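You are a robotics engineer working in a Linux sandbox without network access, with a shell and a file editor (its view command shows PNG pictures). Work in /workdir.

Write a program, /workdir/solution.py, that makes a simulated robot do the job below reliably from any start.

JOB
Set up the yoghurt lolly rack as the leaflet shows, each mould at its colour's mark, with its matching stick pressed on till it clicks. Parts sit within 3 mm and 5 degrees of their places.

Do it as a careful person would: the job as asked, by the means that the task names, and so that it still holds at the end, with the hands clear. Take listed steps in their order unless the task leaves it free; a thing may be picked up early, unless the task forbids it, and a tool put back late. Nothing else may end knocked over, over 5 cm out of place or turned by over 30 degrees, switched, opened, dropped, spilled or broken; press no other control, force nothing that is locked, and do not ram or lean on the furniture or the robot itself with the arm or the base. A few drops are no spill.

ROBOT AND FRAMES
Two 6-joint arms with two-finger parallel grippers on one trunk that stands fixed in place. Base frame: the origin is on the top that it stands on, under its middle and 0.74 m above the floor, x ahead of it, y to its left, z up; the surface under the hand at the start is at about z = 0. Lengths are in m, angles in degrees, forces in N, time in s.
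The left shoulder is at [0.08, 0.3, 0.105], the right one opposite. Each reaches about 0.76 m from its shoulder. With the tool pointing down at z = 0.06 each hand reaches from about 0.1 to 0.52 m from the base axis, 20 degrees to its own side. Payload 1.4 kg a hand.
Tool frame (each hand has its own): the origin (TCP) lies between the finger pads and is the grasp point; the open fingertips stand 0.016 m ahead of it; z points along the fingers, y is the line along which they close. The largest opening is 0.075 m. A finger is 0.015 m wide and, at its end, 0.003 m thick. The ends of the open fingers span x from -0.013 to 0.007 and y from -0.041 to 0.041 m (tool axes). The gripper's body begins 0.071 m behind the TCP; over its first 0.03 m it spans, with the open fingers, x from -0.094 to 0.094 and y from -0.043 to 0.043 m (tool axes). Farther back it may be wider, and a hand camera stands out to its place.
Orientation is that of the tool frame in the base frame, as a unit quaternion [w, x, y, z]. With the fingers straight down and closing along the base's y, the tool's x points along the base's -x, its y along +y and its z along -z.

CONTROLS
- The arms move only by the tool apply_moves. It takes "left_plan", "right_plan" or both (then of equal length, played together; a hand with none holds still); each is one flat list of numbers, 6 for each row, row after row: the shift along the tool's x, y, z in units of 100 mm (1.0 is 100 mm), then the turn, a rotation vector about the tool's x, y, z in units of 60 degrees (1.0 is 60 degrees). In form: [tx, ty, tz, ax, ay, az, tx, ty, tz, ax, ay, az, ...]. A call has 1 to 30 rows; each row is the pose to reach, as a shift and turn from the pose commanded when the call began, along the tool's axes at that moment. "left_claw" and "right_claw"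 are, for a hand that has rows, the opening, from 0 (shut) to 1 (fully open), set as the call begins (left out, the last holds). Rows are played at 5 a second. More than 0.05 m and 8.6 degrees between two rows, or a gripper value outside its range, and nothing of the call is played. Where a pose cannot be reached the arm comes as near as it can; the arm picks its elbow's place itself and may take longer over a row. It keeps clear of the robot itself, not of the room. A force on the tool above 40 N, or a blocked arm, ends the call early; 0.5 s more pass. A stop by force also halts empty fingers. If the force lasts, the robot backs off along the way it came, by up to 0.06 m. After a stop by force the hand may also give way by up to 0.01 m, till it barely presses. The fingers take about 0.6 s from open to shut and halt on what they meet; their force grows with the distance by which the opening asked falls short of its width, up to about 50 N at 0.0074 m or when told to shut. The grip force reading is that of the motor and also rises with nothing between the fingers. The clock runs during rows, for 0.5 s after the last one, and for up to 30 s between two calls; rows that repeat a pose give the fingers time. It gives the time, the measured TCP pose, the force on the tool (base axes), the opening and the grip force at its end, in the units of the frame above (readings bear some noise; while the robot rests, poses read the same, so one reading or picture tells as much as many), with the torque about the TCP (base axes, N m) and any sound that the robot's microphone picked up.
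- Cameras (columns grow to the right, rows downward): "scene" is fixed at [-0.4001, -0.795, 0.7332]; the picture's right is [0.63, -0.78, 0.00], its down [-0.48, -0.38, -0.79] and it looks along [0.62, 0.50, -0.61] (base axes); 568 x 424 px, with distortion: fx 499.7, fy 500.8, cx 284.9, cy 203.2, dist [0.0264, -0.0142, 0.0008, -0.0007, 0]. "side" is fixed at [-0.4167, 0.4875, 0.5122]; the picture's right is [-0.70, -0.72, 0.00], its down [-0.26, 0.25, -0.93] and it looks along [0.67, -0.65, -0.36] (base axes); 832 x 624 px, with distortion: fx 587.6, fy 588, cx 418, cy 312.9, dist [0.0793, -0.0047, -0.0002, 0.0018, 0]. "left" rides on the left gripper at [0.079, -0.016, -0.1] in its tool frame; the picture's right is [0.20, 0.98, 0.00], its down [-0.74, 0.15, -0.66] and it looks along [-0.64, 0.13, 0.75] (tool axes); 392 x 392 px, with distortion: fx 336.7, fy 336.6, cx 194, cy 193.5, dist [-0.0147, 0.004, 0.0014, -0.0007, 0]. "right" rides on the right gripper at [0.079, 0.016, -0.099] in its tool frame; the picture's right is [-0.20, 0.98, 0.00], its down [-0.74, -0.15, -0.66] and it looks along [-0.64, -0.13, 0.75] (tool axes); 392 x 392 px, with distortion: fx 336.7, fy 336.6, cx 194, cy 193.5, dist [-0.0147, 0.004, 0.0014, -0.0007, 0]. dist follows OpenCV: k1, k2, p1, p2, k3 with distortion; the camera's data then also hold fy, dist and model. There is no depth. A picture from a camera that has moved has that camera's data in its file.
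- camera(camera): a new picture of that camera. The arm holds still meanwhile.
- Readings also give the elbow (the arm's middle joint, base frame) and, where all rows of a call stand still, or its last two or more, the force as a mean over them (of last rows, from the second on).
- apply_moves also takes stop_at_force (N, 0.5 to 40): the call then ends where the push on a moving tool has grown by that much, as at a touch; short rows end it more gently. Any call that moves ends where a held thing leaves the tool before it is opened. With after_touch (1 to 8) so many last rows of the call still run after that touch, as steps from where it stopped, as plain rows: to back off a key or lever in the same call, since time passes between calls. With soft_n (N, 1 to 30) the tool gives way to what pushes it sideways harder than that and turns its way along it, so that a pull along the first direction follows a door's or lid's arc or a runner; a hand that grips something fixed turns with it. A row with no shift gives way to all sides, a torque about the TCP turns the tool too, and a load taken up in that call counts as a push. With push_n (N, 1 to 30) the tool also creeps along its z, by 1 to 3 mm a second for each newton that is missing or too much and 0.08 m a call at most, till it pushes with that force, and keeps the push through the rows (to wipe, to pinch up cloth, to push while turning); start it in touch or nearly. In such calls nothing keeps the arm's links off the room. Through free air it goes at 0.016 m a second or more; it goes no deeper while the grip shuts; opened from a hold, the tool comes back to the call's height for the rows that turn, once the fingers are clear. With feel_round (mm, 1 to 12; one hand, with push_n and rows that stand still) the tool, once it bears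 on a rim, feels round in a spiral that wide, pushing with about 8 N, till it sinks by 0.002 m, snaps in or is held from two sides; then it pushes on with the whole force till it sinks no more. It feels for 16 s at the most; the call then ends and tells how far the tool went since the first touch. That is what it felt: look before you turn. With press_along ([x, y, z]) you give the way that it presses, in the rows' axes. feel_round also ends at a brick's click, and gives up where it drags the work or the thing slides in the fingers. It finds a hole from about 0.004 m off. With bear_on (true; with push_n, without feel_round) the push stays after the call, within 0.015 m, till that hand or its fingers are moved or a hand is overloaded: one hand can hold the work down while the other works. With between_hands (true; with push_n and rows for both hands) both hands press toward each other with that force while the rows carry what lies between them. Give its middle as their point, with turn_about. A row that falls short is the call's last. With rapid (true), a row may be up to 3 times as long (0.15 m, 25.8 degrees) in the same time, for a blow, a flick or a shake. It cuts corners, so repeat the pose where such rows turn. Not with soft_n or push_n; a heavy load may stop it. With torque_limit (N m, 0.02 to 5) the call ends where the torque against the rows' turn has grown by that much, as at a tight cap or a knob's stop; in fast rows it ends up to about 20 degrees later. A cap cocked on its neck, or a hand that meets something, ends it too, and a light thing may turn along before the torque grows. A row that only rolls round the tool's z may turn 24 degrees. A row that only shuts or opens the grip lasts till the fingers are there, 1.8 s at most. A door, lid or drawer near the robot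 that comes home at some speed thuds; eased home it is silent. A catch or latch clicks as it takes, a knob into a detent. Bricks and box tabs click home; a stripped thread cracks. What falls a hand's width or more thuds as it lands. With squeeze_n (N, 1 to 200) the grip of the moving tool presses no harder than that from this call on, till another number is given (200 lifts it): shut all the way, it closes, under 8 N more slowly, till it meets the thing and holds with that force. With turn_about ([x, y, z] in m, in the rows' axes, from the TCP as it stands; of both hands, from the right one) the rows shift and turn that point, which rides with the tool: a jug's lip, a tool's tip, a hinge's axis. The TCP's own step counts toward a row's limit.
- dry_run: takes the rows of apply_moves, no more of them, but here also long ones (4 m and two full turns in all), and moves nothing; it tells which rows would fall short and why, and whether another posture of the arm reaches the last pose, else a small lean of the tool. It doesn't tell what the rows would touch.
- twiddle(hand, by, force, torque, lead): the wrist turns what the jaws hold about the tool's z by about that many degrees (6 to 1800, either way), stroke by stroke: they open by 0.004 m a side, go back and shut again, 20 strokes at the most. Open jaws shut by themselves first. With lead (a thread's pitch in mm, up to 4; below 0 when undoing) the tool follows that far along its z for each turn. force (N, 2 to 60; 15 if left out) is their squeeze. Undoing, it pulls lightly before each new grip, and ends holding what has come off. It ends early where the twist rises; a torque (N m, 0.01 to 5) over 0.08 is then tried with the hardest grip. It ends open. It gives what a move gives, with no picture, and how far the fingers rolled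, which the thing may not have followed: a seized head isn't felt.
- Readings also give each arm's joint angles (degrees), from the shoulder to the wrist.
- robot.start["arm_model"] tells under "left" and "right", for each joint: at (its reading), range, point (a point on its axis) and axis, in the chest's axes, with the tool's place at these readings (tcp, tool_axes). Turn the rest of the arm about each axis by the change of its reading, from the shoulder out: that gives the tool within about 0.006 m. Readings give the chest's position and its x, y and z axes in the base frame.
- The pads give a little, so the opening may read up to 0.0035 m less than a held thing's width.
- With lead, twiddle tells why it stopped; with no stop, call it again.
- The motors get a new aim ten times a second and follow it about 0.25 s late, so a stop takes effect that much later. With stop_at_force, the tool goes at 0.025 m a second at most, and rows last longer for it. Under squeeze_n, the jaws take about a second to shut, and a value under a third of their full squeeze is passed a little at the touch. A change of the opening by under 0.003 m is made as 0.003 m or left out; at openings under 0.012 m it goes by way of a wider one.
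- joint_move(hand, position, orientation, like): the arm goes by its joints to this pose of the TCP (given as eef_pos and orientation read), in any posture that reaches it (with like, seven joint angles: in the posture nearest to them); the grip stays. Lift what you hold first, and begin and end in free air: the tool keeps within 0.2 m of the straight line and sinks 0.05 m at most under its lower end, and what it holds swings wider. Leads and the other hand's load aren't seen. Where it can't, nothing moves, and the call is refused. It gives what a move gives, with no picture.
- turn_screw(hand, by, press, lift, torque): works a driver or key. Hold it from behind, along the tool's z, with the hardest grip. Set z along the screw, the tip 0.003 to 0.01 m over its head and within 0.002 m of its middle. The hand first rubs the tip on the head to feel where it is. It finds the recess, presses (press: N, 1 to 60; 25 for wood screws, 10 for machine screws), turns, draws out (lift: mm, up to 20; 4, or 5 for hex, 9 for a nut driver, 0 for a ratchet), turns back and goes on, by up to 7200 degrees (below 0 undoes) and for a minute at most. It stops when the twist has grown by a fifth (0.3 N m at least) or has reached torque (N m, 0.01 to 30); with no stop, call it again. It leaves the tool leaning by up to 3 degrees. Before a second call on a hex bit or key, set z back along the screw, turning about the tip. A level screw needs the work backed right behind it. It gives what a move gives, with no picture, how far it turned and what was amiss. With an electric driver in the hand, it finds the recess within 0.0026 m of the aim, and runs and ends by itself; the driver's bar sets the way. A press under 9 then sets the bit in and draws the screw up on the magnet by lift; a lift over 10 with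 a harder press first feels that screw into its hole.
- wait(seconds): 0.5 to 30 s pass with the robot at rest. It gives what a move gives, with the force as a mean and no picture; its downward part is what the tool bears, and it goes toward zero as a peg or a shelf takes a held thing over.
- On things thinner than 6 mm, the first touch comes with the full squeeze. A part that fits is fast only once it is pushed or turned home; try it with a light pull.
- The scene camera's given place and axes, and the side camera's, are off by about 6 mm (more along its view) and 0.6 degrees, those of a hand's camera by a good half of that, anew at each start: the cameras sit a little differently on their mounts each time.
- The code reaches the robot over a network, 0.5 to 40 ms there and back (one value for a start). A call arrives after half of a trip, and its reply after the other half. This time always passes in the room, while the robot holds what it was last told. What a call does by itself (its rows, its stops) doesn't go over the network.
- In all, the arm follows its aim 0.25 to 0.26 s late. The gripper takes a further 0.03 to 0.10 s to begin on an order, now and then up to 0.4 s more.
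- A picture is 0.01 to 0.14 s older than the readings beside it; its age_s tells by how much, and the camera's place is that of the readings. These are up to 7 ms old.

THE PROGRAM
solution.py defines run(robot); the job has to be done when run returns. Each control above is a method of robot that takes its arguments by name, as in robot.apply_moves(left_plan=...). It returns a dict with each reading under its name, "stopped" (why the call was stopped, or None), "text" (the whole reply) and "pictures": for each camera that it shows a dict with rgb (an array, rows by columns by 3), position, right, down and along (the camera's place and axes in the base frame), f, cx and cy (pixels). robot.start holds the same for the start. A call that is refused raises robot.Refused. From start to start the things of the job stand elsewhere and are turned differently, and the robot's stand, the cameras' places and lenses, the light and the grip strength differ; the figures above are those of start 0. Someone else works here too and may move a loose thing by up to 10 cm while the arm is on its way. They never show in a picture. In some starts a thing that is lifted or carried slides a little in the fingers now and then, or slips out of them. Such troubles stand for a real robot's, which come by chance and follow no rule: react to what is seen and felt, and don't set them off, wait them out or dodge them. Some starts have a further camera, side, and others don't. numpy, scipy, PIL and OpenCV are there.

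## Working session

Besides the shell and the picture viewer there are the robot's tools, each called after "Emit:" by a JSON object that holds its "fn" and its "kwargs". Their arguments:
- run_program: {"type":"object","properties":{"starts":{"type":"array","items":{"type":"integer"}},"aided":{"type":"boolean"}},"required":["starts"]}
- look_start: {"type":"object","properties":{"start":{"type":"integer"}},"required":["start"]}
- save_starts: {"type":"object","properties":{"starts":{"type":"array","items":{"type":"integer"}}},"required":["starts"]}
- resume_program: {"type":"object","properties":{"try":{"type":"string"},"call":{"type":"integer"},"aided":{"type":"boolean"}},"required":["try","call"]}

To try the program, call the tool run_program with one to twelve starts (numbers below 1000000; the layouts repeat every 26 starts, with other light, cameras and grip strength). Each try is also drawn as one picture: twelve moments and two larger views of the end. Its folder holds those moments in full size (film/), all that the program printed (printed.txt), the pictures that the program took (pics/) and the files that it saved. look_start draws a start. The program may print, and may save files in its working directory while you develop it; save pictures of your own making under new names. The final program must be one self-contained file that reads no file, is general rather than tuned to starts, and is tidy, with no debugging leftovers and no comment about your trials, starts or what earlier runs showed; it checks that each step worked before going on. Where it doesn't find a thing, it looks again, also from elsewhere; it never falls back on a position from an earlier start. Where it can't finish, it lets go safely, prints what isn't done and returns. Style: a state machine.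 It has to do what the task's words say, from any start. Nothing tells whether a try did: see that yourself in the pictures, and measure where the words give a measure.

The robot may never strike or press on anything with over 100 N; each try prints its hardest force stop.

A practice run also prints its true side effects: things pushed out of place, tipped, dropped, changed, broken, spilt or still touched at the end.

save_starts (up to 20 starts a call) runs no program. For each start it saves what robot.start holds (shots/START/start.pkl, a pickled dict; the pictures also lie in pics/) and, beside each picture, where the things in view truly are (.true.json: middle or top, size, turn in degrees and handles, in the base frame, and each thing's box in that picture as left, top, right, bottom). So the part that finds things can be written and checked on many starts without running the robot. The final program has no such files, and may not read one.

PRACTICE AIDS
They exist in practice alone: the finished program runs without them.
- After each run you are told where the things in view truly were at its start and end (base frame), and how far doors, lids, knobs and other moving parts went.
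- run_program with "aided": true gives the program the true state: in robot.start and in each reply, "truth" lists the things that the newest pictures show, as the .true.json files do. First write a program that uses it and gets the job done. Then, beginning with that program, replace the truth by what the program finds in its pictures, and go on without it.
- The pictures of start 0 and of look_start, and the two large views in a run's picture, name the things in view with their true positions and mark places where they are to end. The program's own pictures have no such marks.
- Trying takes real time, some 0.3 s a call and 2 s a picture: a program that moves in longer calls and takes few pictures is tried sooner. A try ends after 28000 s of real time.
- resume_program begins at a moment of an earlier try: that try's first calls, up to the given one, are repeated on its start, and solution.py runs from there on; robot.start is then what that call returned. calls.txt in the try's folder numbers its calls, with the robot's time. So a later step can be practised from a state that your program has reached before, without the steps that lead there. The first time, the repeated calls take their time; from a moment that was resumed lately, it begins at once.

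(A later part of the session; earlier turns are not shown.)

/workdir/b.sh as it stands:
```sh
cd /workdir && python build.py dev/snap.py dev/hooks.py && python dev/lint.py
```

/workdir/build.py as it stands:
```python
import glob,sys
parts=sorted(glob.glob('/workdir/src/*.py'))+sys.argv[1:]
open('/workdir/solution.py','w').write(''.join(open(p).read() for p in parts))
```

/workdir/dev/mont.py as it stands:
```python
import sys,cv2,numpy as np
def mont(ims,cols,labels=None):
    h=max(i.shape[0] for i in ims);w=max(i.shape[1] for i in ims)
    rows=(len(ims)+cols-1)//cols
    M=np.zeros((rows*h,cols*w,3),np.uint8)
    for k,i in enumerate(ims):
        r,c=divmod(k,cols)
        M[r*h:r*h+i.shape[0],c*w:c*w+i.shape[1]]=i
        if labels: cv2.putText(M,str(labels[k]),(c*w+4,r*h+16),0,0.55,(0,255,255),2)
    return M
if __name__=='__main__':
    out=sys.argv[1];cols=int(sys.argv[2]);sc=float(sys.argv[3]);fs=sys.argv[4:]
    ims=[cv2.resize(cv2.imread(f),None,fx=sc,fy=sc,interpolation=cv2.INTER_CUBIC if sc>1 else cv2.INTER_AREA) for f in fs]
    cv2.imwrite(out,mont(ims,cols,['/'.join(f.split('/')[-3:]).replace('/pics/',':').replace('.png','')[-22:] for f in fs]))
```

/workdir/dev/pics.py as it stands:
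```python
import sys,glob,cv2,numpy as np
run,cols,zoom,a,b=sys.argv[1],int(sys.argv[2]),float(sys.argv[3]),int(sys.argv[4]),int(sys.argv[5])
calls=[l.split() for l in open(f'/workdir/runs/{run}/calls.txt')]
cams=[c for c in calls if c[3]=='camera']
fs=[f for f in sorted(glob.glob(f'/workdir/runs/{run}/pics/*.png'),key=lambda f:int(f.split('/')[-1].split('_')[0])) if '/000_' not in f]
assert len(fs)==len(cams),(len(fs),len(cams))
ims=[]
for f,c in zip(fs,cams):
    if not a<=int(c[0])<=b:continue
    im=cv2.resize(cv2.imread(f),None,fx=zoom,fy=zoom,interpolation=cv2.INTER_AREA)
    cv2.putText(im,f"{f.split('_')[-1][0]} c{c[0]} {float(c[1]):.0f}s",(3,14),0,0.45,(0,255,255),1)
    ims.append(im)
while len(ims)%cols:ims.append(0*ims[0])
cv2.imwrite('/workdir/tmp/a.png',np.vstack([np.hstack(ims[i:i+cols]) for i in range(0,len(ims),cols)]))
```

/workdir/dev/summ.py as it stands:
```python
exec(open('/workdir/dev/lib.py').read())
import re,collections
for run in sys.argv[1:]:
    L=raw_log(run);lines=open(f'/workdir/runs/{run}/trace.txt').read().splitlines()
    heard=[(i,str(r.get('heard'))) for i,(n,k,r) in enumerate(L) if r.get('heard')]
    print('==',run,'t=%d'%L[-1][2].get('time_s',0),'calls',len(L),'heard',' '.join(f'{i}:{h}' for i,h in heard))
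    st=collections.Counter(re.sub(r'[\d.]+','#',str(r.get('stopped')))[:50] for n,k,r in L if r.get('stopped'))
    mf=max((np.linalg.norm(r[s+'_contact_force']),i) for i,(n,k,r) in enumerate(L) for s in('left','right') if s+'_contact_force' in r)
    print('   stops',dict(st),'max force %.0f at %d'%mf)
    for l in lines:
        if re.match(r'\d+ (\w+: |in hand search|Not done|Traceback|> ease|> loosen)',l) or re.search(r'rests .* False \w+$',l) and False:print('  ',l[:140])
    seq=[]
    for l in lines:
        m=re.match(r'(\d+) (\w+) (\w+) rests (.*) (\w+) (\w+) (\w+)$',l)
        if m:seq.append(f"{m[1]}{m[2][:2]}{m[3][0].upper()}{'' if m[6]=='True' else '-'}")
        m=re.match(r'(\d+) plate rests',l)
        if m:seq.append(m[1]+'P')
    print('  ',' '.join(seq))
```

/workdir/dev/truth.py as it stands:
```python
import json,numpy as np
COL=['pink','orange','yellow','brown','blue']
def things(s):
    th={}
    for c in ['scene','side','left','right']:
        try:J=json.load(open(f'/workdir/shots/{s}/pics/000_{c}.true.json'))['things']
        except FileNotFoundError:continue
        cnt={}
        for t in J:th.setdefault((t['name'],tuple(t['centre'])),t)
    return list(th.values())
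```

View /workdir/tmp/a.png

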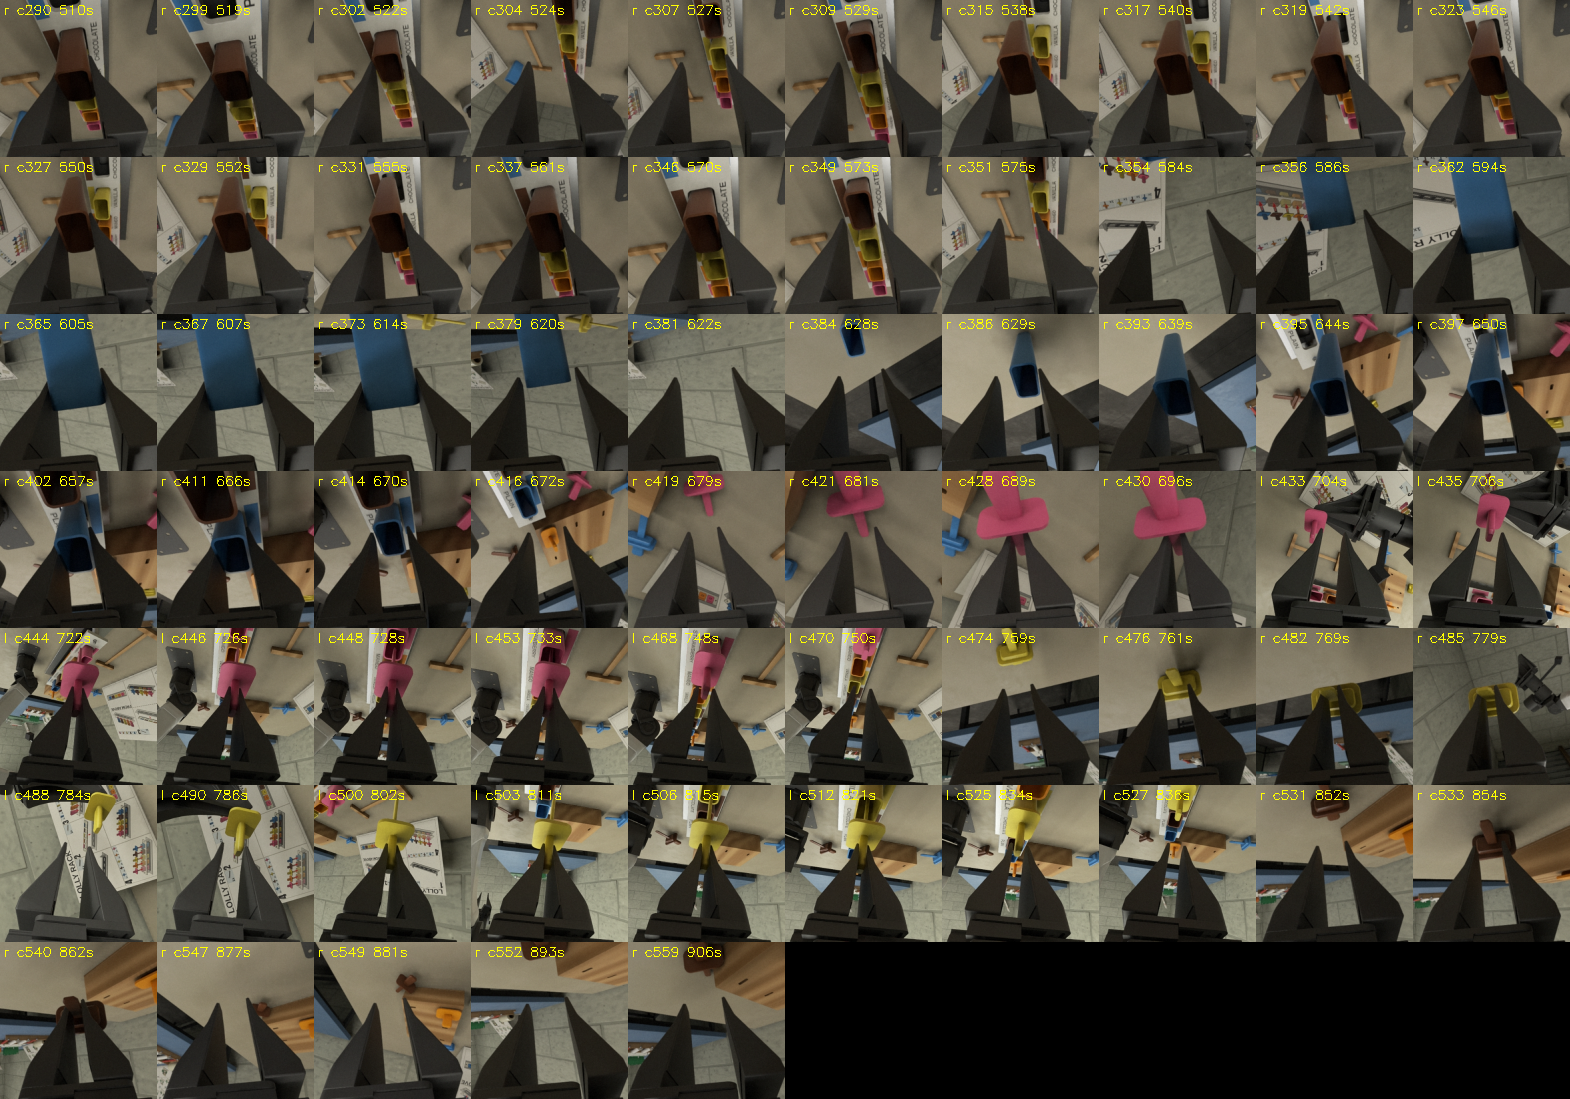

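```bash
cd /workdir && cat src/45_search.py
```

```text
# --------------------------------------------------------------------------
# Finding things whose place is unknown: rough guesses, then fits in all views.
# --------------------------------------------------------------------------

def resting(kind, rotation, support=0.0):
    """A part turned this way with its lowest point on a support, its middle over the origin."""
    corners = apply(rotation, np.vstack(PIECES[kind]))
    x, y, _ = (corners.max(0) + corners.min(0)) / 2
    return shift(-x, -y, support - corners[:, 2].min()) @ rotation


# How a part may rest: its pose, the span of headings that differ, and how surely it does so.
RESTS = {
    "mould": [(shift(), 180, LEVEL), (resting("mould", turn(X, 92.6 * DEG)), 360, ROUGHLY_LEVEL),
              (resting("mould", turn(Y, 93.7 * DEG)), 360, ROUGHLY_LEVEL)],
    "stick": [(shift(z=BLOCK_HEIGHT + PLUG_DEPTH), 180, ROUGHLY_LEVEL)] + [
        (resting("stick", turn(X, tilt * DEG)), 360, ROUGHLY_LEVEL) for tilt in (74, 90, 112)],
}
TUMBLES = [turn(X, tilt * DEG) @ turn(Z, roll * DEG) for tilt in range(12, 180, 22) for roll in (0, 45, 90, 135)]
TUMBLED = spread(12, 12)


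def blobs(mask, least):
    count, labels, stats, centres = cv2.connectedComponentsWithStats(mask.astype(np.uint8))
    order = sorted(range(1, count), key=lambda index: -stats[index, 4])[:8]
    return [(labels == index, centres[index]) for index in order if stats[index, 4] >= least]


def colour_mask(view, colour):
    return (view.features[CHANNELS[colour]] > 0.5) & ~view.covered


def plate_guesses(view, height):
    """Poses of the plate that put its colour marks on patches of their colours."""
    marks = [(index - 2, view.on_level(centre, height + PLATE_THICKNESS))
             for index, colour in enumerate(COLOURS) for _, centre in blobs(colour_mask(view, colour), 20)]
    guesses = []
    for (i, first), (j, second) in itertools.combinations(marks, 2):
        if i < j and abs(np.linalg.norm(second - first) / ((j - i) * PITCH) - 1) < 0.25:
            x, y, _ = (first + second) / 2
            pose = flat(x, y, np.arctan2(*(second - first)[1::-1]), height) @ shift(-(i + j) / 2 * PITCH, -0.0216)
            support = {k for k, point in marks
                       if np.linalg.norm(apply(pose, (k * PITCH, 0.0216, PLATE_THICKNESS)) - point) < 0.016}
            guesses.append((len(support) + (j - i) / 10, pose))
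    return distinct([pose for _, pose in best_of(guesses, len(guesses))], 3)


def distinct(poses, count):
    chosen = []
    for pose in poses:
        if all(exceeds(pose, other, 0.025, 0.3) for other in chosen):
            chosen.append(pose)
            if len(chosen) == count:
                break
    return chosen


def probes(kind):
    """Pairs of points of which the first is stronger than the second in the thing's channel."""
    if kind == "base":
        pairs = [((x, 0, 12), other) for x in (-96, -32, 32, 96)
                 for other in ((x - 32, 0, 10), (x + 32, 0, 10), (x, 33, 7), (x, -33, 7))]
        return np.array(pairs) * MM, "dark"
    length, width = (150, 190) if kind == "block" else (420, 297)
    edge = edge_loop(length, width, 0, (0, 0, 0), "wood", spacing=(length + width) / 9)
    pairs = edge[:, None, :3] + edge[:, None, 3:6] * [[-0.012], [0.012]]
    if kind == "block":
        return np.vstack([pairs, pairs + [0, 0, BLOCK_HEIGHT]]), "wood"
    return apply(SHEET, pairs), "light"


def sweep_guesses(kind, views, spots, headings, known):
    """The poses on the table at which all views together, or any one, agree best with the thing's probes."""
    pairs, channel = probes(kind)
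    scores, guesses = np.zeros((len(views), len(headings), len(spots)), np.float32), []
    for view, rows in zip(views, scores):
        back = inverse(view.pose)
        seen = apply(back, np.c_[spots, np.zeros(len(spots))]).astype(np.float32)
        near = (np.abs(view.project(seen) - view.centre) < 0.8 * view.size).all(1) & (seen[:, 2] > 0.05)
        if not near.any():
            continue
        hidden = view.covered | (shadow(view, shift(), known) > 0)
        feature = np.where(hidden, np.nan, view.features[CHANNELS[channel]])
        camera = np.c_[np.diag(view.focal), view.centre]
        camera = np.r_[camera, [(0, 0, 1)]].astype(np.float32)
        for row, angle in zip(rows, headings):
            offsets = (apply(turn(Z, angle), pairs.reshape(-1, 3)) @ back[:3, :3].T).astype(np.float32)
            x, y, depth = (camera @ seen[near].T)[..., None] + (camera @ offsets.T)[:, None]
            depth = np.maximum(depth, np.float32(0.01))
            values = cv2.remap(feature, x / depth, y / depth, cv2.INTER_NEAREST, borderValue=np.nan)
            steps = cv2.patchNaNs(values[:, ::2] - values[:, 1::2], 0)
            row[near] += np.clip(steps, -0.8, 0.8).sum(1)
    for ratings in (scores.sum(0), scores.max(0)):
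        best = np.unravel_index(np.argsort(-ratings, axis=None)[:400], ratings.shape)
        guesses += distinct([flat(*spots[spot], headings[angle]) for angle, spot in zip(*best)], 4)
    return distinct(guesses, 8)


def grid(frame, xs, ys, step):
    x, y = np.meshgrid(np.arange(*xs, step), np.arange(*ys, step))
    return apply(frame, np.c_[x.ravel(), y.ravel(), 0 * x.ravel()])[:, :2]


class Patch:
    """A patch of a part's colour in a view, against which outlines are matched."""

    def __init__(self, view, mask, centre, depth):
        self.view, self.centre = view, centre
        half = 0.075 / depth * view.focal[0]
        self.corner, self.scale = centre - half, 28 / half
        warp = np.c_[np.eye(2) * self.scale, (0.5 - self.corner) * self.scale - 0.5]
        self.target, self.shown = (cv2.warpAffine(pixels.astype(np.float32), warp, (56, 56))
                                   for pixels in (mask, ~view.covered))
        self.middle = centroid(self.target)

    def draw(self, pieces, pose):
        return shadow(self.view, pose, pieces, self.corner, self.scale, self.target.shape) * self.shown

    def overlap(self, drawn):
        return np.minimum(drawn, self.target).sum() / max(np.maximum(drawn, self.target).sum(), 1)

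    def match(self, pieces, pose):
        """Slides a pose on its level till the outline lies on the patch; returns the overlap and the pose."""
        pixel, middle = self.centre, apply(pose, np.vstack(pieces)).mean(0)
        for _ in range(3):
            moved = shift(*(self.view.on_level(pixel, middle[Z]) - middle)) @ pose
            drawn = self.draw(pieces, moved)
            miss = self.middle - centroid(drawn)
            if not drawn.any() or np.abs(miss).max() < 0.7:
                break
            pixel = pixel + miss / self.scale
        return self.overlap(drawn), moved

    def resting_guesses(self, kind):
        """For each way in which a part may rest, the best poses with their overlap and doubt."""
        for rest, span, doubt in RESTS[kind]:
            pieces = PIECES[kind][::3] if rest[Z, Z] > 0.9 else PIECES[kind]
            matches = [self.match(pieces, turn(Z, angle * DEG) @ rest) for angle in range(0, span, 15)]
            yield from ((*match, doubt) for match in best_of(matches, 2))

    def tumbled_guesses(self, kind, height):
        """The best poses of a part that is turned any way, with its middle at this height."""
        lowered = shift(z=-np.vstack(PIECES[kind])[:, Z].mean())
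        matches = [self.match(PIECES[kind], flat(0, 0, angle * DEG, height) @ tumble @ lowered)
                   for tumble in TUMBLES for angle in range(0, 360, 20)]
        return [(*match, TUMBLED) for match in best_of(matches, 8)]


def centroid(mask):
    moments = cv2.moments(mask)
    return np.array([moments["m10"], moments["m01"]]) / max(moments["m00"], 1e-6)


def best_of(rated, count):
    return sorted(rated, key=lambda entry: -entry[0])[:count]


class Finder:
    """Searches a set of views, all taken since anything was last moved."""

    def __init__(self, world, views):
        self.world, self.views = world, views[-PICTURES_KEPT:]

    def merit(self, thing, pose, doubt, source=None):
        """Refines a guess; returns how well the views bear it out, and the best fit."""
        rough = doubt if doubt is TUMBLED else np.minimum(doubt, spread(7, 7))
        fits = [self.world.fit_at(view, thing, pose, rough) for view in ([source] if source else self.views)]
        first = max(fits, key=lambda fit: fit.count * fit.share ** 2)
        if not first.good(0.5):
            return 0, first
        pose = first.room_pose()
        fits = [first] + [self.world.fit_at(view, thing, pose, np.minimum(doubt, spread(3, 2)))
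                          for view in self.views if view is not first.view]
        strictness = 2 if thing is self.world.leaflet else 1  # its printed lines look like edges
        return sum(min(fit.count, 100) * fit.showing * (fit.share ** strictness - 0.55) for fit in fits), first

    def accept(self, guesses):
        """Puts a thing at the best of the guesses (thing, pose, doubt, source), if one is good."""
        rated = [(*self.merit(*guess), guess) for guess in guesses]
        merit, fit, guess = max(rated, key=lambda rating: rating[0], default=(0, None, None))
        if merit > 12:
            self.world.put(*guess[:3], fit)
            self.survey([guess[0]])
        return merit > 12

    def survey(self, things):
        """Fits these things in every view, and adjusts; returns the fits."""
        fits = []
        for view in self.views:
            rough = self.world.aim_error(view) > ROUGH_AIM
            new = [self.world.sight(view, thing) for thing in things if thing.place and thing.model]
            if rough and any(fit.good() for fit in new):
                self.world.adjust(2)
            fits += new
        self.world.adjust(2)
        return fits

    def agree(self):
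        """Whether the views bear each other out, as they do not once an edge has been mistaken for another."""
        fits = self.survey(self.world.things)
        return sum(fit.absent() for fit in fits) <= 2 + 0.07 * sum(fit.good() for fit in fits)

    def plate(self):
        """At first the plate lies on its rest; once it has been lost, it may lie higher or lower, and aslant."""
        world, plate = self.world, self.world.plate
        heights, doubt, rough = [PLATE_ON_REST], LEVEL, np.minimum(LEVEL, spread(3, 3))
        if world.rest.place:
            heights, doubt, rough = np.linspace(0, PLATE_ON_POSTS, 4), TUMBLED, spread((6, 6, 3), (3, 3, 7))
        fits = [(world.fit_at(view, plate, pose, rough), height)
                for view in self.views for height in heights for pose in plate_guesses(view, height)]
        fits = [(fit, height) for fit, height in fits if fit.good(0.7) and fit.count > 100]
        if fits:
            best, height = max(fits, key=lambda pair: pair[0].count * pair[0].share ** 3)
            pose = best.room_pose()
            world.put(plate, flat(*pose[:2, 3], heading(pose), height), doubt, best)
            self.survey([plate])
            if not world.rest.place:
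                world.put(world.rest, shift(z=-height) @ plate.pose, LEVEL)

    def large(self, thing):
        """The base, the block or the leaflet, which stand round the plate."""
        frame = self.world.rest.pose
        if thing.kind == "leaflet":
            spots = grid(frame, (-0.25, 0.25), (0.02, 0.3), 0.01)
            headings = heading(frame) + np.arange(-24, 25, 2) * DEG
        elif thing.kind == "base":
            spots, headings = grid(frame, (-0.3, 0.3), (-0.4, 0.1), 0.008), np.arange(0, 180, 4) * DEG
        else:
            spots, headings = grid(frame, (-0.7, 0.7), (-0.5, 0.3), 0.012), np.arange(0, 180, 8) * DEG
        others = [other for other in self.world.things if other.place and other.model and not other.lost]
        known = [apply(other.pose, other.model.corners) for other in others]
        room = Boxes([part for other in others if not other.colour for part in other.boxes()] + STAND)
        spots = spots[room.distances(np.c_[spots, np.full(len(spots), 0.015)]).min(0) > 0.035]
        poses = sweep_guesses(thing.kind, self.views, spots, headings, known)
        self.accept([(thing, pose, LEVEL) for pose in poses])

    def recount(self):
        """Makes sure that the base has not been taken to stand one pocket farther along."""
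        base = self.world.base
        poses = [base.pose @ shift(step * PITCH) for step in (0, -1, 1)]
        best = np.argmax([self.merit(base, pose, LEVEL)[0] for pose in poses])
        if best:
            self.accept([(base, poses[best], LEVEL)])

    def patches(self, colour):
        """Patches of a colour that are large enough for a part and not yet explained, largest first."""
        world, found = self.world, []
        for view in self.views:
            world.mask_wood(view)
            explained = cv2.dilate(world.coloured(view, colour), np.ones((7, 7), np.uint8))
            mask = colour_mask(view, colour) & (explained == 0)
            mask = cv2.morphologyEx(mask.astype(np.uint8), cv2.MORPH_CLOSE, np.ones((3, 3), np.uint8))
            for patch, centre in blobs(mask, 60):
                spot = view.on_level(centre, 0.04)
                depth = np.linalg.norm(spot - view.pose[:3, 3])
                area = patch.sum() * depth ** 2 / view.focal.prod()
                if 450e-6 < area < 8000e-6 and world.on_table(spot) and not self.printed(view, patch):
                    rim = cv2.dilate(patch.astype(np.uint8), np.ones((3, 3), np.uint8)).astype(bool) & ~patch
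                    whole = view.shows(np.argwhere(rim)[:, ::-1]).mean()
                    found.append((np.sqrt(patch.sum()) * whole ** 4, view, patch, centre, depth))
        return [Patch(*patch[1:]) for patch in best_of(found, 6)]

    def printed(self, view, patch):
        leaflet = self.world.leaflet
        return leaflet.place and shadow(view, leaflet.pose, leaflet.model.pieces)[patch].mean() > 0.95

    def height_of(self, patch, colour):
        """The height at which the other views show the most of this colour on the ray through a patch."""
        heights, votes = np.arange(0.01, 0.15, 0.004), 0
        points = np.array([patch.view.on_level(patch.centre, height) for height in heights])
        for view in self.views:
            pixels = view.project(apply(inverse(view.pose), points))
            votes = votes + (colour_mask(view, colour)[view.index(pixels)] - 0.3) * view.shows(pixels)
        return heights[votes > votes.max() - 0.1].mean()

    def guesses(self, thing, patch, thorough):
        """Likely poses of a part that shows as this patch, each with its doubt."""
        guesses = list(patch.resting_guesses(thing.kind))
        if thorough and thing.missing:
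            guesses += patch.tumbled_guesses(thing.kind, self.height_of(patch, thing.colour))
        least = max(0.45 if thing.missing else 0.6, max(guess[0] for guess in guesses) - 0.15)
        guesses = [guess[1:] for guess in best_of(guesses, 10 if thorough else 4) if guess[0] > least]
        if self.world.support_of(thing).fitted:
            goal = self.world.goals(thing)[0]
            if patch.overlap(patch.draw(PIECES[thing.kind], goal)) > 0.2:
                guesses += [(goal, JUST_PUT), (shift(z=15 * MM) @ goal, PUSHED)]
        return guesses

    def small(self, colour, thorough=False):
        """The mould and the stick of a colour, if the views do not show them at their places."""
        wanted = [thing for thing in self.world.things if thing.colour == colour and not thing.holder
                  and (thing.missing or not thing.fitted and not any(map(thing.shown_in, self.views)))]
        for rank, patch in enumerate(self.patches(colour) if wanted else ()):
            if self.accept([(thing, *guess, patch.view) for thing in wanted
                            for guess in self.guesses(thing, patch, thorough and rank < 2)]):
                return self.small(colour, thorough)

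    def in_hand(self, thing):
        """A part that has turned in the fingers, in the newest view."""
        view, pieces = self.views[-1], PIECES[thing.kind]
        hand = view.pose @ inverse(view.arm.mount)
        twists = np.random.default_rng(0).normal(size=(2400, 6)) * spread(22, (12, 2, 12))
        twists[::2] *= [0.2, 1, 0.2, 1, 0.5, 1]  # most often it has pivoted between the pads
        rolled = abs(view.gap - thing.grasp["width"]) > 6 * MM
        centre = view.project(apply(inverse(view.arm.mount) @ thing.grip, np.vstack(pieces)).mean(0))
        patch = Patch(view, colour_mask(view, thing.colour), centre, 0.13)
        grips = [from_twist(twist) @ thing.grip @ turn(Z, rolled * (index % 3 - 1) * 80 * DEG)
                 for index, twist in enumerate(twists)]
        grips = [(patch.overlap(patch.draw(pieces, hand @ grip)), grip) for grip in grips]
        fit = max((self.world.fit_held(view, thing, grip, spread(8, 5)) for _, grip in best_of(grips, 10)),
                  key=lambda fit: fit.count * fit.share ** 3)
        if fit.good(0.7) and fit.count >= 60:
            thing.fit, thing.grip, thing.misses = fit, view.arm.mount @ fit.pose, 0

    def everything(self, thorough):
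        world = self.world
        if world.plate.missing:
            self.plate()
        if world.rest.place:
            for thing in (world.leaflet, world.base, world.block):
                if thing.missing:
                    self.large(thing)
            for colour in COLOURS:
                self.small(colour, thorough)
```

```bash
cd /workdir && sh b.sh | tail -1; sed -n 540,562p runs/030_start140/calls.txt
```

```text
unknown self attrs []
540 861.7 s camera
541 868.9 s apply_moves
542 869.9 s apply_moves
543 871.0 s apply_moves
544 872.5 s apply_moves
545 873.8 s apply_moves
546 877.4 s apply_moves
547 877.4 s camera
548 881.0 s apply_moves
549 881.0 s camera
550 889.9 s apply_moves
551 892.6 s apply_moves
552 892.6 s camera
553 894.3 s apply_moves
554 895.2 s apply_moves
555 896.8 s apply_moves
556 898.5 s apply_moves
557 904.8 s apply_moves
558 906.3 s apply_moves
559 906.3 s camera
560 908.0 s apply_moves
561 908.0 s camera
562 909.6 s apply_moves
```

Emit:
{"fn": "run_program", "kwargs": {"starts": [140,129]}}

```text
start 140: the program ran to its end; ended at 1094 s after 700 calls; force stops 0; side effects: none; picture: runs/031_start140/film.png
truly, at the start (base frame, m): rack base middle [0.196, -0.186, 0.033], turned -90.0 degrees; slotted plate middle [0.329, -0.052, 0.018], turned -89.0 degrees; lolly mould middle [0.157, 0.173, 0.012], turned 51.0 degrees; lolly mould middle [0.47, 0.177, 0.043], turned 178.0 degrees; lolly mould middle [0.101, 0.006, 0.043], turned -110.0 degrees; lolly mould middle [0.159, 0.083, 0.043], turned 41.0 degrees; lolly mould middle [0.42, 0.037, 0.043], turned 121.0 degrees; lolly stick middle [0.328, -0.343, 0.014], turned -47.0 degrees; lolly stick middle [0.22, -0.425, 0.055], turned -90.0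 degrees; lolly stick middle [0.338, -0.655, 0.021], turned 175.0 degrees; lolly stick middle [0.107, -0.473, 0.018], turned 48.0 degrees; lolly stick middle [0.453, -0.402, 0.018], turned 97.0 degrees; stick block middle [0.29, -0.47, 0.028], turned -90.0 degrees; leaflet middle [0.571, -0.137, 0.133], turned -94.0 degrees; plate rest middle [0.329, -0.052, 0.007], turned -89.0 degrees
truly, at the end (base frame, m): rack base middle [0.196, -0.186, 0.033], turned -90.0 degrees; slotted plate middle [0.195, -0.186, 0.054], turned -90.0 degrees; lolly mould middle [0.195, -0.058, 0.049], turned -90.0 degrees; lolly mould middle [0.196, -0.123, 0.049], turned 90.0 degrees; lolly mould middle [0.195, -0.186, 0.049], turned -90.0 degrees; lolly mould middle [0.196, -0.25, 0.049], turned 89.0 degrees; lolly mould middle [0.196, -0.314, 0.049], turned 91.0 degrees; lolly stick middle [0.195, -0.058, 0.085], turned 90.0 degrees; lolly stick middle [0.196, -0.122, 0.084], turned 90.0 degrees; lolly stick middle [0.195, -0.187, 0.085], turned -90.0 degrees; lolly stick middle [0.196, -0.251, 0.084], turned 89.0 degrees; lolly stick middle [0.196, -0.314, 0.084], turned -90.0 degrees; stick block middle [0.29, -0.47, 0.028], turned -90.0 degrees; plate rest middle [0.328, -0.052, 0.007], turned -89.0 degrees; leaflet middle [0.571, -0.137, 0.133], turned -94.0 degrees
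fitted 11 calls 701 wall 2119 cpu 200

start 129: the program ran to its end; ended at 1452 s after 777 calls; force stops 0; side effects: lolly stick chocolate on the floor; picture: runs/031_start129/film.png
truly, at the start (base frame, m): rack base middle [0.297, -0.127, 0.033], turned -45.0 degrees; slotted plate middle [0.363, -0.041, 0.018], turned -43.0 degrees; lolly mould middle [0.075, 0.099, 0.043], turned -171.0 degrees; lolly mould middle [0.128, 0.214, 0.043], turned -51.0 degrees; lolly mould middle [0.018, -0.138, 0.012], turned 54.0 degrees; lolly mould middle [0.095, 0.005, 0.043], turned -137.0 degrees; lolly mould middle [0.185, 0.175, 0.043], turned 90.0 degrees; lolly stick middle [0.472, -0.286, 0.054], turned 128.0 degrees; lolly stick middle [0.225, -0.359, 0.018], turned 28.0 degrees; lolly stick middle [0.569, -0.371, 0.055], turned -45.0 degrees; lolly stick middle [0.413, -0.492, 0.018], turned -168.0 degrees; lolly stick middle [0.59, -0.209, 0.018], turned -166.0 degrees; stick block middle [0.537, -0.339, 0.028], turned -45.0 degrees; plate rest middle [0.363, -0.041, 0.007], turned -43.0 degrees; leaflet middle [0.519, 0.095, 0.133], turned -45.0 degrees
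truly, at the end (base frame, m): rack base middle [0.297, -0.127, 0.033], turned -45.0 degrees; slotted plate middle [0.297, -0.126, 0.054], turned -45.0 degrees; lolly mould middle [0.206, -0.037, 0.049], turned 135.0 degrees; lolly mould middle [0.252, -0.082, 0.049], turned -45.0 degrees; lolly mould middle [0.297, -0.127, 0.049], turned 135.0 degrees; lolly mould middle [0.342, -0.172, 0.049], turned 135.0 degrees; lolly mould middle [0.388, -0.217, 0.049], turned -45.0 degrees; lolly stick middle [0.207, -0.037, 0.085], turned 135.0 degrees; lolly stick middle [0.252, -0.082, 0.085], turned 135.0 degrees; lolly stick middle [0.297, -0.127, 0.084], turned -45.0 degrees; lolly stick middle [-0.283, -0.073, -0.726], turned 63.0 degrees; lolly stick middle [0.388, -0.217, 0.084], turned 136.0 degrees; stick block middle [0.537, -0.339, 0.028], turned -45.0 degrees; plate rest middle [0.365, -0.04, 0.007], turned -44.0 degrees; leaflet middle [0.519, 0.095, 0.133], turned -45.0 degrees
fitted 10 calls 778 wall 2468 cpu 486
```

```bash
cd /workdir; python dev/summ.py 031_start140 031_start129 | cut -c1-260; grep -n "brown" runs/031_start140/trace.txt | grep -v "> " | tail -22 | cut -c1-150
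```

```text
== 031_start140 t=1094 calls 701 heard 410:snap 507:snap 577:snap 649:snap 686:snap
   stops {'stopped in row # (right hand): the force on the to': 2, 'stopped in row # (left hand): the force on the too': 1} max force 23 at 485
   147 > ease pink mould r None
   187 lower: the orange mould did not go in
   197 in hand search orange mould True
   270 in hand search brown mould True
   270 lower: the brown mould has turned in the hand
   309 in hand search blue mould True
   503 > loosen yellow stick r 797.4
   84P 163piM 214orM 249yeM 297brM 327blM- 360blM 416piS 492yeS- 515yeS 583brS 655blS 692orS
== 031_start129 t=1451 calls 778 heard 375:thud 404:thud 501:snap 534:snap 572:snap 622:snap
   stops {'stopped in row # (left hand): the held thing left ': 1, 'stopped in row # (right hand): the held thing left': 1} max force 9 at 572
   83 take: the hand met something on its way to the yellow mould
   94 take: the hand met something on its way to the yellow mould
   338 reach: the orange stick is not where it was
   375 carry: the left arm was stopped: stopped in row 8 (left hand): the held thing left the tool; the commanded pose is now the measured one
   384 reach: the orange stick is not where it was
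   403 carry: the right arm was stopped: stopped in row 4 (right hand): the held thing left the tool; the commanded pose is now the measured on
   435 locate: the brown stick is not to be found
   659 locate: the brown stick is not to be found
   688 locate: the brown stick is not to be found
   715 locate: the brown stick is not to be found
   743 locate: the brown stick is not to be found
   771 locate: the brown stick is not to be found
   777 Not done: brown stick
   72P 125yeM- 163piM 197orM 230brM 264blM 302yeM- 335yeM 470blS- 507blS 540piS 578yeS 628orS
12:17 found brown mould [0.156 0.078 0.   ] up 1.00 None
15:41 found brown stick [ 0.089 -0.481  0.018] up -0.01 None
102:257 brown mould taken [-0.2  0.4  0.   1.  -0.9  0.1] gap 25.4 True
108:270 in hand search brown mould True
109:270 lower: the brown mould has turned in the hand
116:292 brown mould down [ 0.1  1.5 -1.4  0.7 -0.   2. ]
118:297 brown mould rests [-0.1  0.  -0.9 -0.  -0.7 -1.1] False True False
230:518 followed brown stick [ 0.4  0.2 -1.6  0.8 -1.2  2.9] 0.99 0.94
232:523 brown stick taken [ 0.1 -0.7  0.1 -1.4 -0.2 -0.2] gap 11.0 True
238:538 brown stick taken [-0.1 -0.2  0.   0.7 -0.5  0.6] gap 7.2 True
266:583 brown stick rests [-0.5  2.9 -2.4 -3.3 -0.7 -0.5] True True False
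```

```bash
cd /workdir && grep -v " press " runs/031_start129/trace.txt | awk '/> locate brown stick/{f=1} f' | cut -c1-170 | head -90
```

```text
387 > locate brown stick l 639.3
387 plan 4.9 right [ 0.  2. 26.] [-0.  -0.7 -0.7] 21 skew 0 [ 0.23 -0.33  0.02]
388 > reach brown stick r 648.3
393 > take brown stick r None
396 brown stick taken [-0.2  0.3  0.2 -1.2 -0.2 -0.2] gap 20.1 True
398 > carry brown stick r 660.6
399 first look [-0.7  0.   0.1  0.8  0.2 -1.4] (np.int64(63), np.float64(1.0))
399 plan 4.9 right [ 0.  1. 25.] [ 0.  -0.7 -0.7] 21 skew 0 [ 0.23 -0.38  0.02]
403 carry: the right arm was stopped: stopped in row 4 (right hand): the held thing left the tool; the commanded pose is now the measured one
403 > recover brown stick r 675.5
407 > locate brown stick r 680.9
435 locate: the brown stick is not to be found
435 > recover brown stick r None
438 > locate blue stick r 777.0
438 plan 8.0 right [ 0. 10. 28.] [-0. -1.  0.] 21 skew 15 [ 0.35 -0.51  0.02]
438 > reach blue stick r 777.0
443 > take blue stick r None
449 blue stick taken [ 0.3  0.1 -0.1  0.  -1.  -1.4] gap 21.4 True
452 > carry blue stick r 799.9
453 first look [-9.8  2.   3.6 -0.4 -0.9 -0.4] (np.int64(101), np.float64(1.0))
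453 plan 4.9 right [ 1.  8. 28.] [-0.2 -1.   0. ] 21 skew 15 [ 0.35 -0.51  0.02]
457 > align blue stick r 817.6
462 > lower blue stick r 822.2
465 > release blue stick r 825.6
470 blue stick rests [-0.5  0.4 -0.4  0.  -0.3 -0.5] False False False
470 > locate blue stick r None
470 plan 1.6 right [ 0.  3. 33.] [-0.  -0.5 -0.9] 21 skew 0 [ 0.38 -0.23  0.09]
470 > reach blue stick r None
475 > take blue stick r None
478 blue stick taken [-0.1  0.3  0.   1.2  0.4 -1.1] gap 20.7 True
480 > carry blue stick r 844.3
481 first look [-0.3 -0.1  0.2  0.7  0.1  0.1] (np.int64(146), np.float64(1.0))
481 plan 1.1 right [-0.  1. 33.] [-0.  -0.5 -0.9] 21 skew 0 [ 0.38 -0.23  0.09]
485 > align blue stick r 856.2
488 > lower blue stick r 860.0
502 > release blue stick r 874.0
507 blue stick rests [ 0.5  1.   0.9 -0.3 -0.3  1.5] True True False
507 > locate pink stick r None
507 plan 0.2 right [ 0.  1. 27.] [-0.  -0.2 -1. ] 21 skew 0 [ 0.2  -0.04  0.09]
507 > reach pink stick r None
512 > take pink stick r None
516 pink stick taken [-0.5  0.3 -0.   0.2  0.2  0.2] gap 20.1 True
518 > carry pink stick r 893.5
519 first look [-0.3  0.4 -0.  -0.4  0.2  0.7] (np.int64(108), np.float64(0.98))
519 plan 0.3 right [-0.  1. 28.] [-0.  -0.2 -1. ] 21 skew 0 [ 0.2  -0.04  0.09]
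524 > align pink stick r 906.4
526 > lower pink stick r 909.2
535 > release pink stick r 918.6
540 pink stick rests [-0.9 -0.1 -0.1 -0.6  0.7  2.9] True True False
540 > locate yellow stick r None
540 plan 2.3 right [ 0.  2. 26.] [-0.  -0.6 -0.8] 21 skew 0 [ 0.29 -0.13  0.09]
540 > reach yellow stick r None
545 > take yellow stick r None
551 yellow stick taken [ 0.1  0.1 -0.3 -0.1 -1.1 -0.4] gap 20.1 True
553 > carry yellow stick r 942.2
554 first look [ 0.2 -0.1 -0.4 -0.5 -0.1  1.2] (np.int64(123), np.float64(0.97))
554 plan 1.9 right [ 0.  3. 27.] [ 0.  -0.6 -0.8] 21 skew 0 [ 0.29 -0.13  0.09]
557 > align yellow stick r 948.8
559 > lower yellow stick r 951.4
560 followed yellow mould [-3.8 -0.3 -0.   0.1 -1.3  0.2] 0.99 0.99
573 > release yellow stick r 965.8
578 yellow stick rests [-2.   0.2  0.3 -0.   3.7  0.8] True True False
578 > locate orange stick r None
578 plan 4.2 left [  0.   8. -31.] [-0.  -0.7  0.7] 12 skew 0 True
579 > reach orange stick l 974.8
584 > take orange stick l None
588 orange stick taken [-0.2  0.2  0.1  0.5  0.  -1.2] gap 10.9 True
590 > carry orange stick l 990.2
591 first look [ 0.6 -1.  -1.4 -0.5 -0.1  0.9] (np.int64(63), np.float64(0.87))
591 plan 3.2 right [-0. -1. 27.] [ 0.   0.2 -1. ] 21 skew 0 [ 0.37 -0.1   0.27]
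593 > reach orange stick r None
598 > take orange stick r None
601 orange stick taken [-0.1  0.3  0.1 -0.4  0.2 -0.4] gap 19.7 True
605 > carry orange stick r 1021.6
606 first look [ 0.2  0.2  0.2  0.1  0.2 -0.4] (np.int64(106), np.float64(0.98))
606 plan 0.3 right [ 0. -1. 26.] [-0.   0.2 -1. ] 21 skew 0 [ 0.25 -0.09  0.09]
609 > align orange stick r 1026.9
611 > lower orange stick r 1029.6
623 > release orange stick r 1041.3
628 orange stick rests [ 0.1  0.1 -0.2 -0.1 -0.7  2.7] True True False
628 > locate brown stick r None
659 locate: the brown stick is not to be found
659 > recover brown stick r None
659 > locate brown stick r None
688 locate: the brown stick is not to be found
688 > recover brown stick r None
688 > locate brown stick r None
715 locate: the brown stick is not to be found
715 > recover brown stick r None
715 > locate brown stick r None
```

```bash
cd /workdir && grep -v " press " runs/031_start129/trace.txt | awk '$1>=330 && $1<=390 || /found/' | cut -c1-170 ; python dev/pics.py 031_start129 6 0.66 336 410
```

```text
14 found leaflet [0.455 0.03  0.   ] up 1.00 None
14 found base [ 0.301 -0.129 -0.   ] up 1.00 None
14 found block [ 0.543 -0.34   0.   ] up 1.00 None
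14 found pink stick [ 0.476 -0.287  0.063] up 1.00 None
14 found pink mould [ 0.077  0.095 -0.   ] up 1.00 None
14 found brown stick [ 0.418 -0.486  0.016] up -0.00 None
16 found yellow stick [ 0.564 -0.378  0.063] up 1.00 None
16 found blue stick [ 0.583 -0.207  0.018] up 0.09 None
18 found orange stick [ 0.221 -0.37   0.015] up 0.02 None
18 found yellow mould [ 0.047 -0.163  0.013] up 0.01 None
20 found block [ 0.53  -0.346  0.   ] up 1.00 moved 0
33 found brown mould [ 0.092  0.002 -0.   ] up 1.00 None
37 found orange mould [ 0.129  0.214 -0.   ] up 1.00 None
37 found blue mould [ 0.188  0.174 -0.   ] up 1.00 None
330 yellow mould down [ 0.   0.   0.1  0.8 -0.3  0.2]
330 > release yellow mould r None
335 yellow mould rests [-0.2  0.2 -0.2  0.4  0.  -0. ] False True False
335 > locate orange stick r None
335 plan 3.6 right [ 0.  5. 31.] [-0.  -0.9 -0.5] 21 skew 0 [ 0.25 -0.09  0.09]
335 > reach orange stick r None
338 reach: the orange stick is not where it was
338 > recover orange stick r None
341 > locate orange stick r 547.7
343 plan 4.5 right [  0.  10. -27.] [-0.  -1.   0.3] 12 skew 0 True
343 > reach orange stick r None
348 > take orange stick r None
352 orange stick taken [ 0.3  0.2  0.2 -0.3 -0.1  0.1] gap 10.9 False
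354 > carry orange stick r 569.3
355 first look [ 0.1  0.3 -0.6 -1.   0.1 -0.6] (np.int64(60), np.float64(1.0))
355 plan 3.5 left [ 1. -0. 27.] [-0.4  0.  -0.9] 8 skew 0 [ 0.34 -0.03  0.25]
359 > reach orange stick l None
364 > take orange stick l None
369 orange stick taken [-0.  -0.4  0.  -1.7 -1.   0.3] gap 7.1 True
373 > carry orange stick l 605.4
374 first look [ 0.2  0.3 -0.3 -0.3 -0.1 -0.8] (np.int64(107), np.float64(0.87))
374 plan 0.7 left [ 3. -0. 25.] [-0.4 -0.  -0.9] 8 skew 0 [ 0.25 -0.09  0.09]
375 carry: the left arm was stopped: stopped in row 8 (left hand): the held thing left the tool; the commanded pose is now the measured one
375 > recover orange stick l 608.7
376 > locate orange stick l 609.7
380 found orange stick [0.252 0.001 0.03 ] up -0.31 moved 216
380 plan 4.0 left [  0.   7. -25.] [-0.  -1.   0.2] 12 skew 0 True
380 > reach orange stick l None
384 followed orange stick [ -1.5  -3.1  -6.2   1.5 -13.8   6.8] 0.68 0.81
384 reach: the orange stick is not where it was
384 > recover orange stick l None
387 > locate brown stick l 639.3
387 plan 4.9 right [ 0.  2. 26.] [-0.  -0.7 -0.7] 21 skew 0 [ 0.23 -0.33  0.02]
388 > reach brown stick r 648.3
435 locate: the brown stick is not to be found
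659 locate: the brown stick is not to be found
688 locate: the brown stick is not to be found
715 locate: the brown stick is not to be found
731 found block [ 0.528 -0.351  0.   ] up 1.00 moved 0
743 locate: the brown stick is not to be found
771 locate: the brown stick is not to be found
```

View /workdir/tmp/a.png

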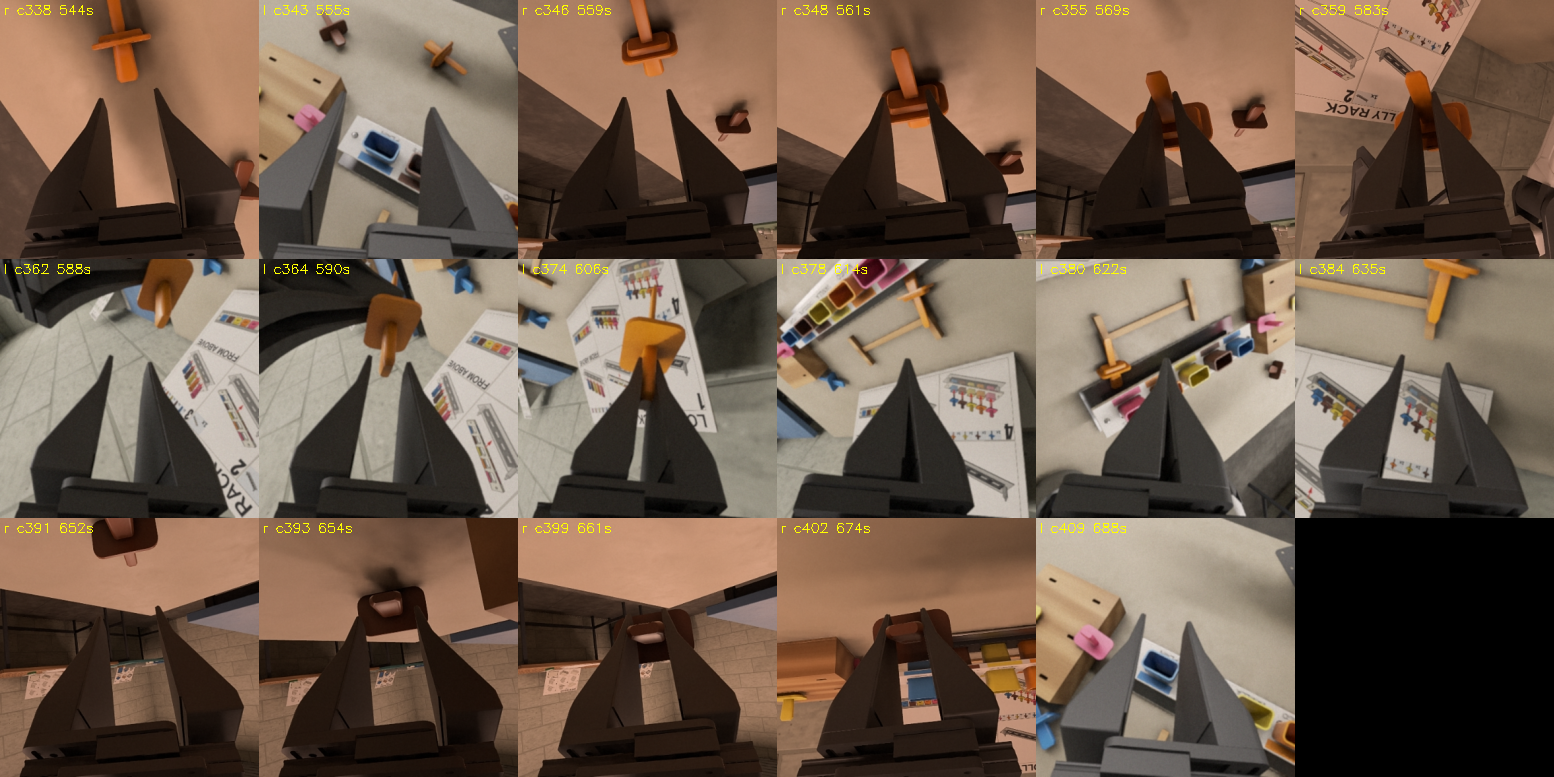

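```bash
cd /workdir; cat dev/lib.py | head -60
```

```text
import os;os.environ["OPENBLAS_NUM_THREADS"]="1"
import glob,sys,pickle,json,time
sys.path.insert(0,'/workdir/dev')
for _f in sorted(glob.glob('/workdir/src/*.py')):exec(compile(open(_f).read(),_f,'exec'))
from mont import mont
from truth import things as true_things
np.set_printoptions(precision=3,suppress=True,linewidth=170)
U=np.array([1/DEG]*3+[1000]*3)
def start_of(s):return pickle.load(open(f'/workdir/shots/{s}/start.pkl','rb'))
def bgr(view,k=2,gain=1.3):return cv2.resize(np.clip(view.image[...,::-1]*gain,0,255).astype(np.uint8),None,fx=k,fy=k,interpolation=cv2.INTER_CUBIC)
def dots(im,uv,k=2,col=(0,255,0),r=1):
    for u in np.clip(uv,-999,2999):cv2.circle(im,tuple(np.round((u+.5)*k-.5).astype(int).tolist()),r,col,-1)
def fproj(c,P):
    Xc=apply(inverse(camera_pose(c)),P);z=np.maximum(Xc[:,2],1e-3);x=Xc[:,0]/z;y=Xc[:,1]/z
    k1,k2,p1,p2,k3=c['dist'];r=np.minimum(x*x+y*y,1.5);g=1+k1*r+k2*r*r
    return np.c_[c['f']*x*g+c['cx'],c['fy']*y*g+c['cy']],z
def boxedges(im,c,boxes,k,col):
    for pose,h,r in boxes:
        V=np.array(list(itertools.product((-1,1),repeat=3)))*(np.minimum(h,1)+r)
        for i in range(8):
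            for b in(1,2,4):
                if not i&b:
                    uv,z=fproj(c,apply(pose,np.linspace(V[i],V[i|b],10)))
                    if (z>.05).all():cv2.polylines(im,[np.round(np.clip(uv,-3000,3000)*k).astype(np.int32)],False,col,1,cv2.LINE_AA)
def true_pose(t):
    n=t['name'];yaw=t['yaw']*DEG;x,y,z=t['centre']
    if n=='leaflet':return flat(x,y,yaw)@shift(y=-.0965)
    if n=='slotted plate':return flat(x,y,yaw,z-.004)
    if n=='lolly mould' and t['tilt']<20:return flat(x,y,yaw,z-.0425)
    if n=='lolly stick' and t['tilt']<20:return flat(x,y,yaw,z+.0075)
    if n in('lolly mould','lolly stick'):return None
    return flat(x,y,yaw)
def replay(run):
    "yields (reply with readings, side, picture)"
    last=None
    for tag,r in pickle.load(open(f'/workdir/runs/{run}/log.pkl','rb')):
        if tag[0]!='pic':last=r
        elif tag[1] in('left','right') and last:yield last,tag[1],r['pictures'][tag[1]]
NAMES={'plate':'slotted plate','base':'rack base','block':'stick block','leaflet':'leaflet','mould':'lolly mould','stick':'lolly stick'}
def centre_of(th):
    c={'mould':(0,0,.0425),'stick':(0,0,-.008),'plate':(0,0,.004),'base':(0,0,.033),'block':(0,0,.028),'leaflet':(0,.0965,.133)}[th.kind];return apply(th.pose,c)
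def compare(w,T):
    "errors of the located things against truth, after removing the common shift"
    out=[];pairs=[]
    for th in w.things:
        if th.kind=='rest':continue
        if not th.place:out.append(f'{th.name}:MISSING');continue
        c=centre_of(th);t=min([t for t in T if t['name']==NAMES[th.kind]],key=lambda t:np.linalg.norm(c-t['centre']));pairs.append((th,c,t))
    if not pairs:return ' '.join(out)
    A=np.array([np.r_[c[:2],1] for _,c,_ in pairs]);B=np.array([t['centre'][:2] for _,_,t in pairs]);k=np.linalg.norm(A[:,:2]-B,axis=1)<.04
    M=cv2.estimateAffinePartial2D(A[k,:2],B[k],method=cv2.LMEDS)[0] if k.sum()>2 else np.eye(3)[:2]
    for (th,c,t),a,b in zip(pairs,A,B):
        e=np.r_[M@a-b,c[2]-t['centre'][2]]*1000;yaw=(heading(th.pose)/DEG+np.degrees(np.arctan2(M[1,0],M[0,0]))-t['yaw']+90)%180-90;tilt=np.degrees(np.arccos(th.pose[2,2]))-t['tilt']
        if np.linalg.norm(e)>4 or abs(yaw)>5 or abs(tilt)>6:out.append(f"{th.name}:{e.round(0)} yaw{yaw:.0f} tilt{tilt:.0f}/{t['tilt']}")
    return f'shift {np.median(A[:,:2]-B,0).round(3)} scale {np.hypot(*M[0,:2]):.3f} '+' '.join(out)
def load_log(run):
    L=pickle.load(open(f'/workdir/runs/{run}/log.pkl','rb'))
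    for n,k,r in L[1:]:
        for p in r['pictures'].values():p['rgb']=cv2.imdecode(p['rgb'],1)
    return L
```

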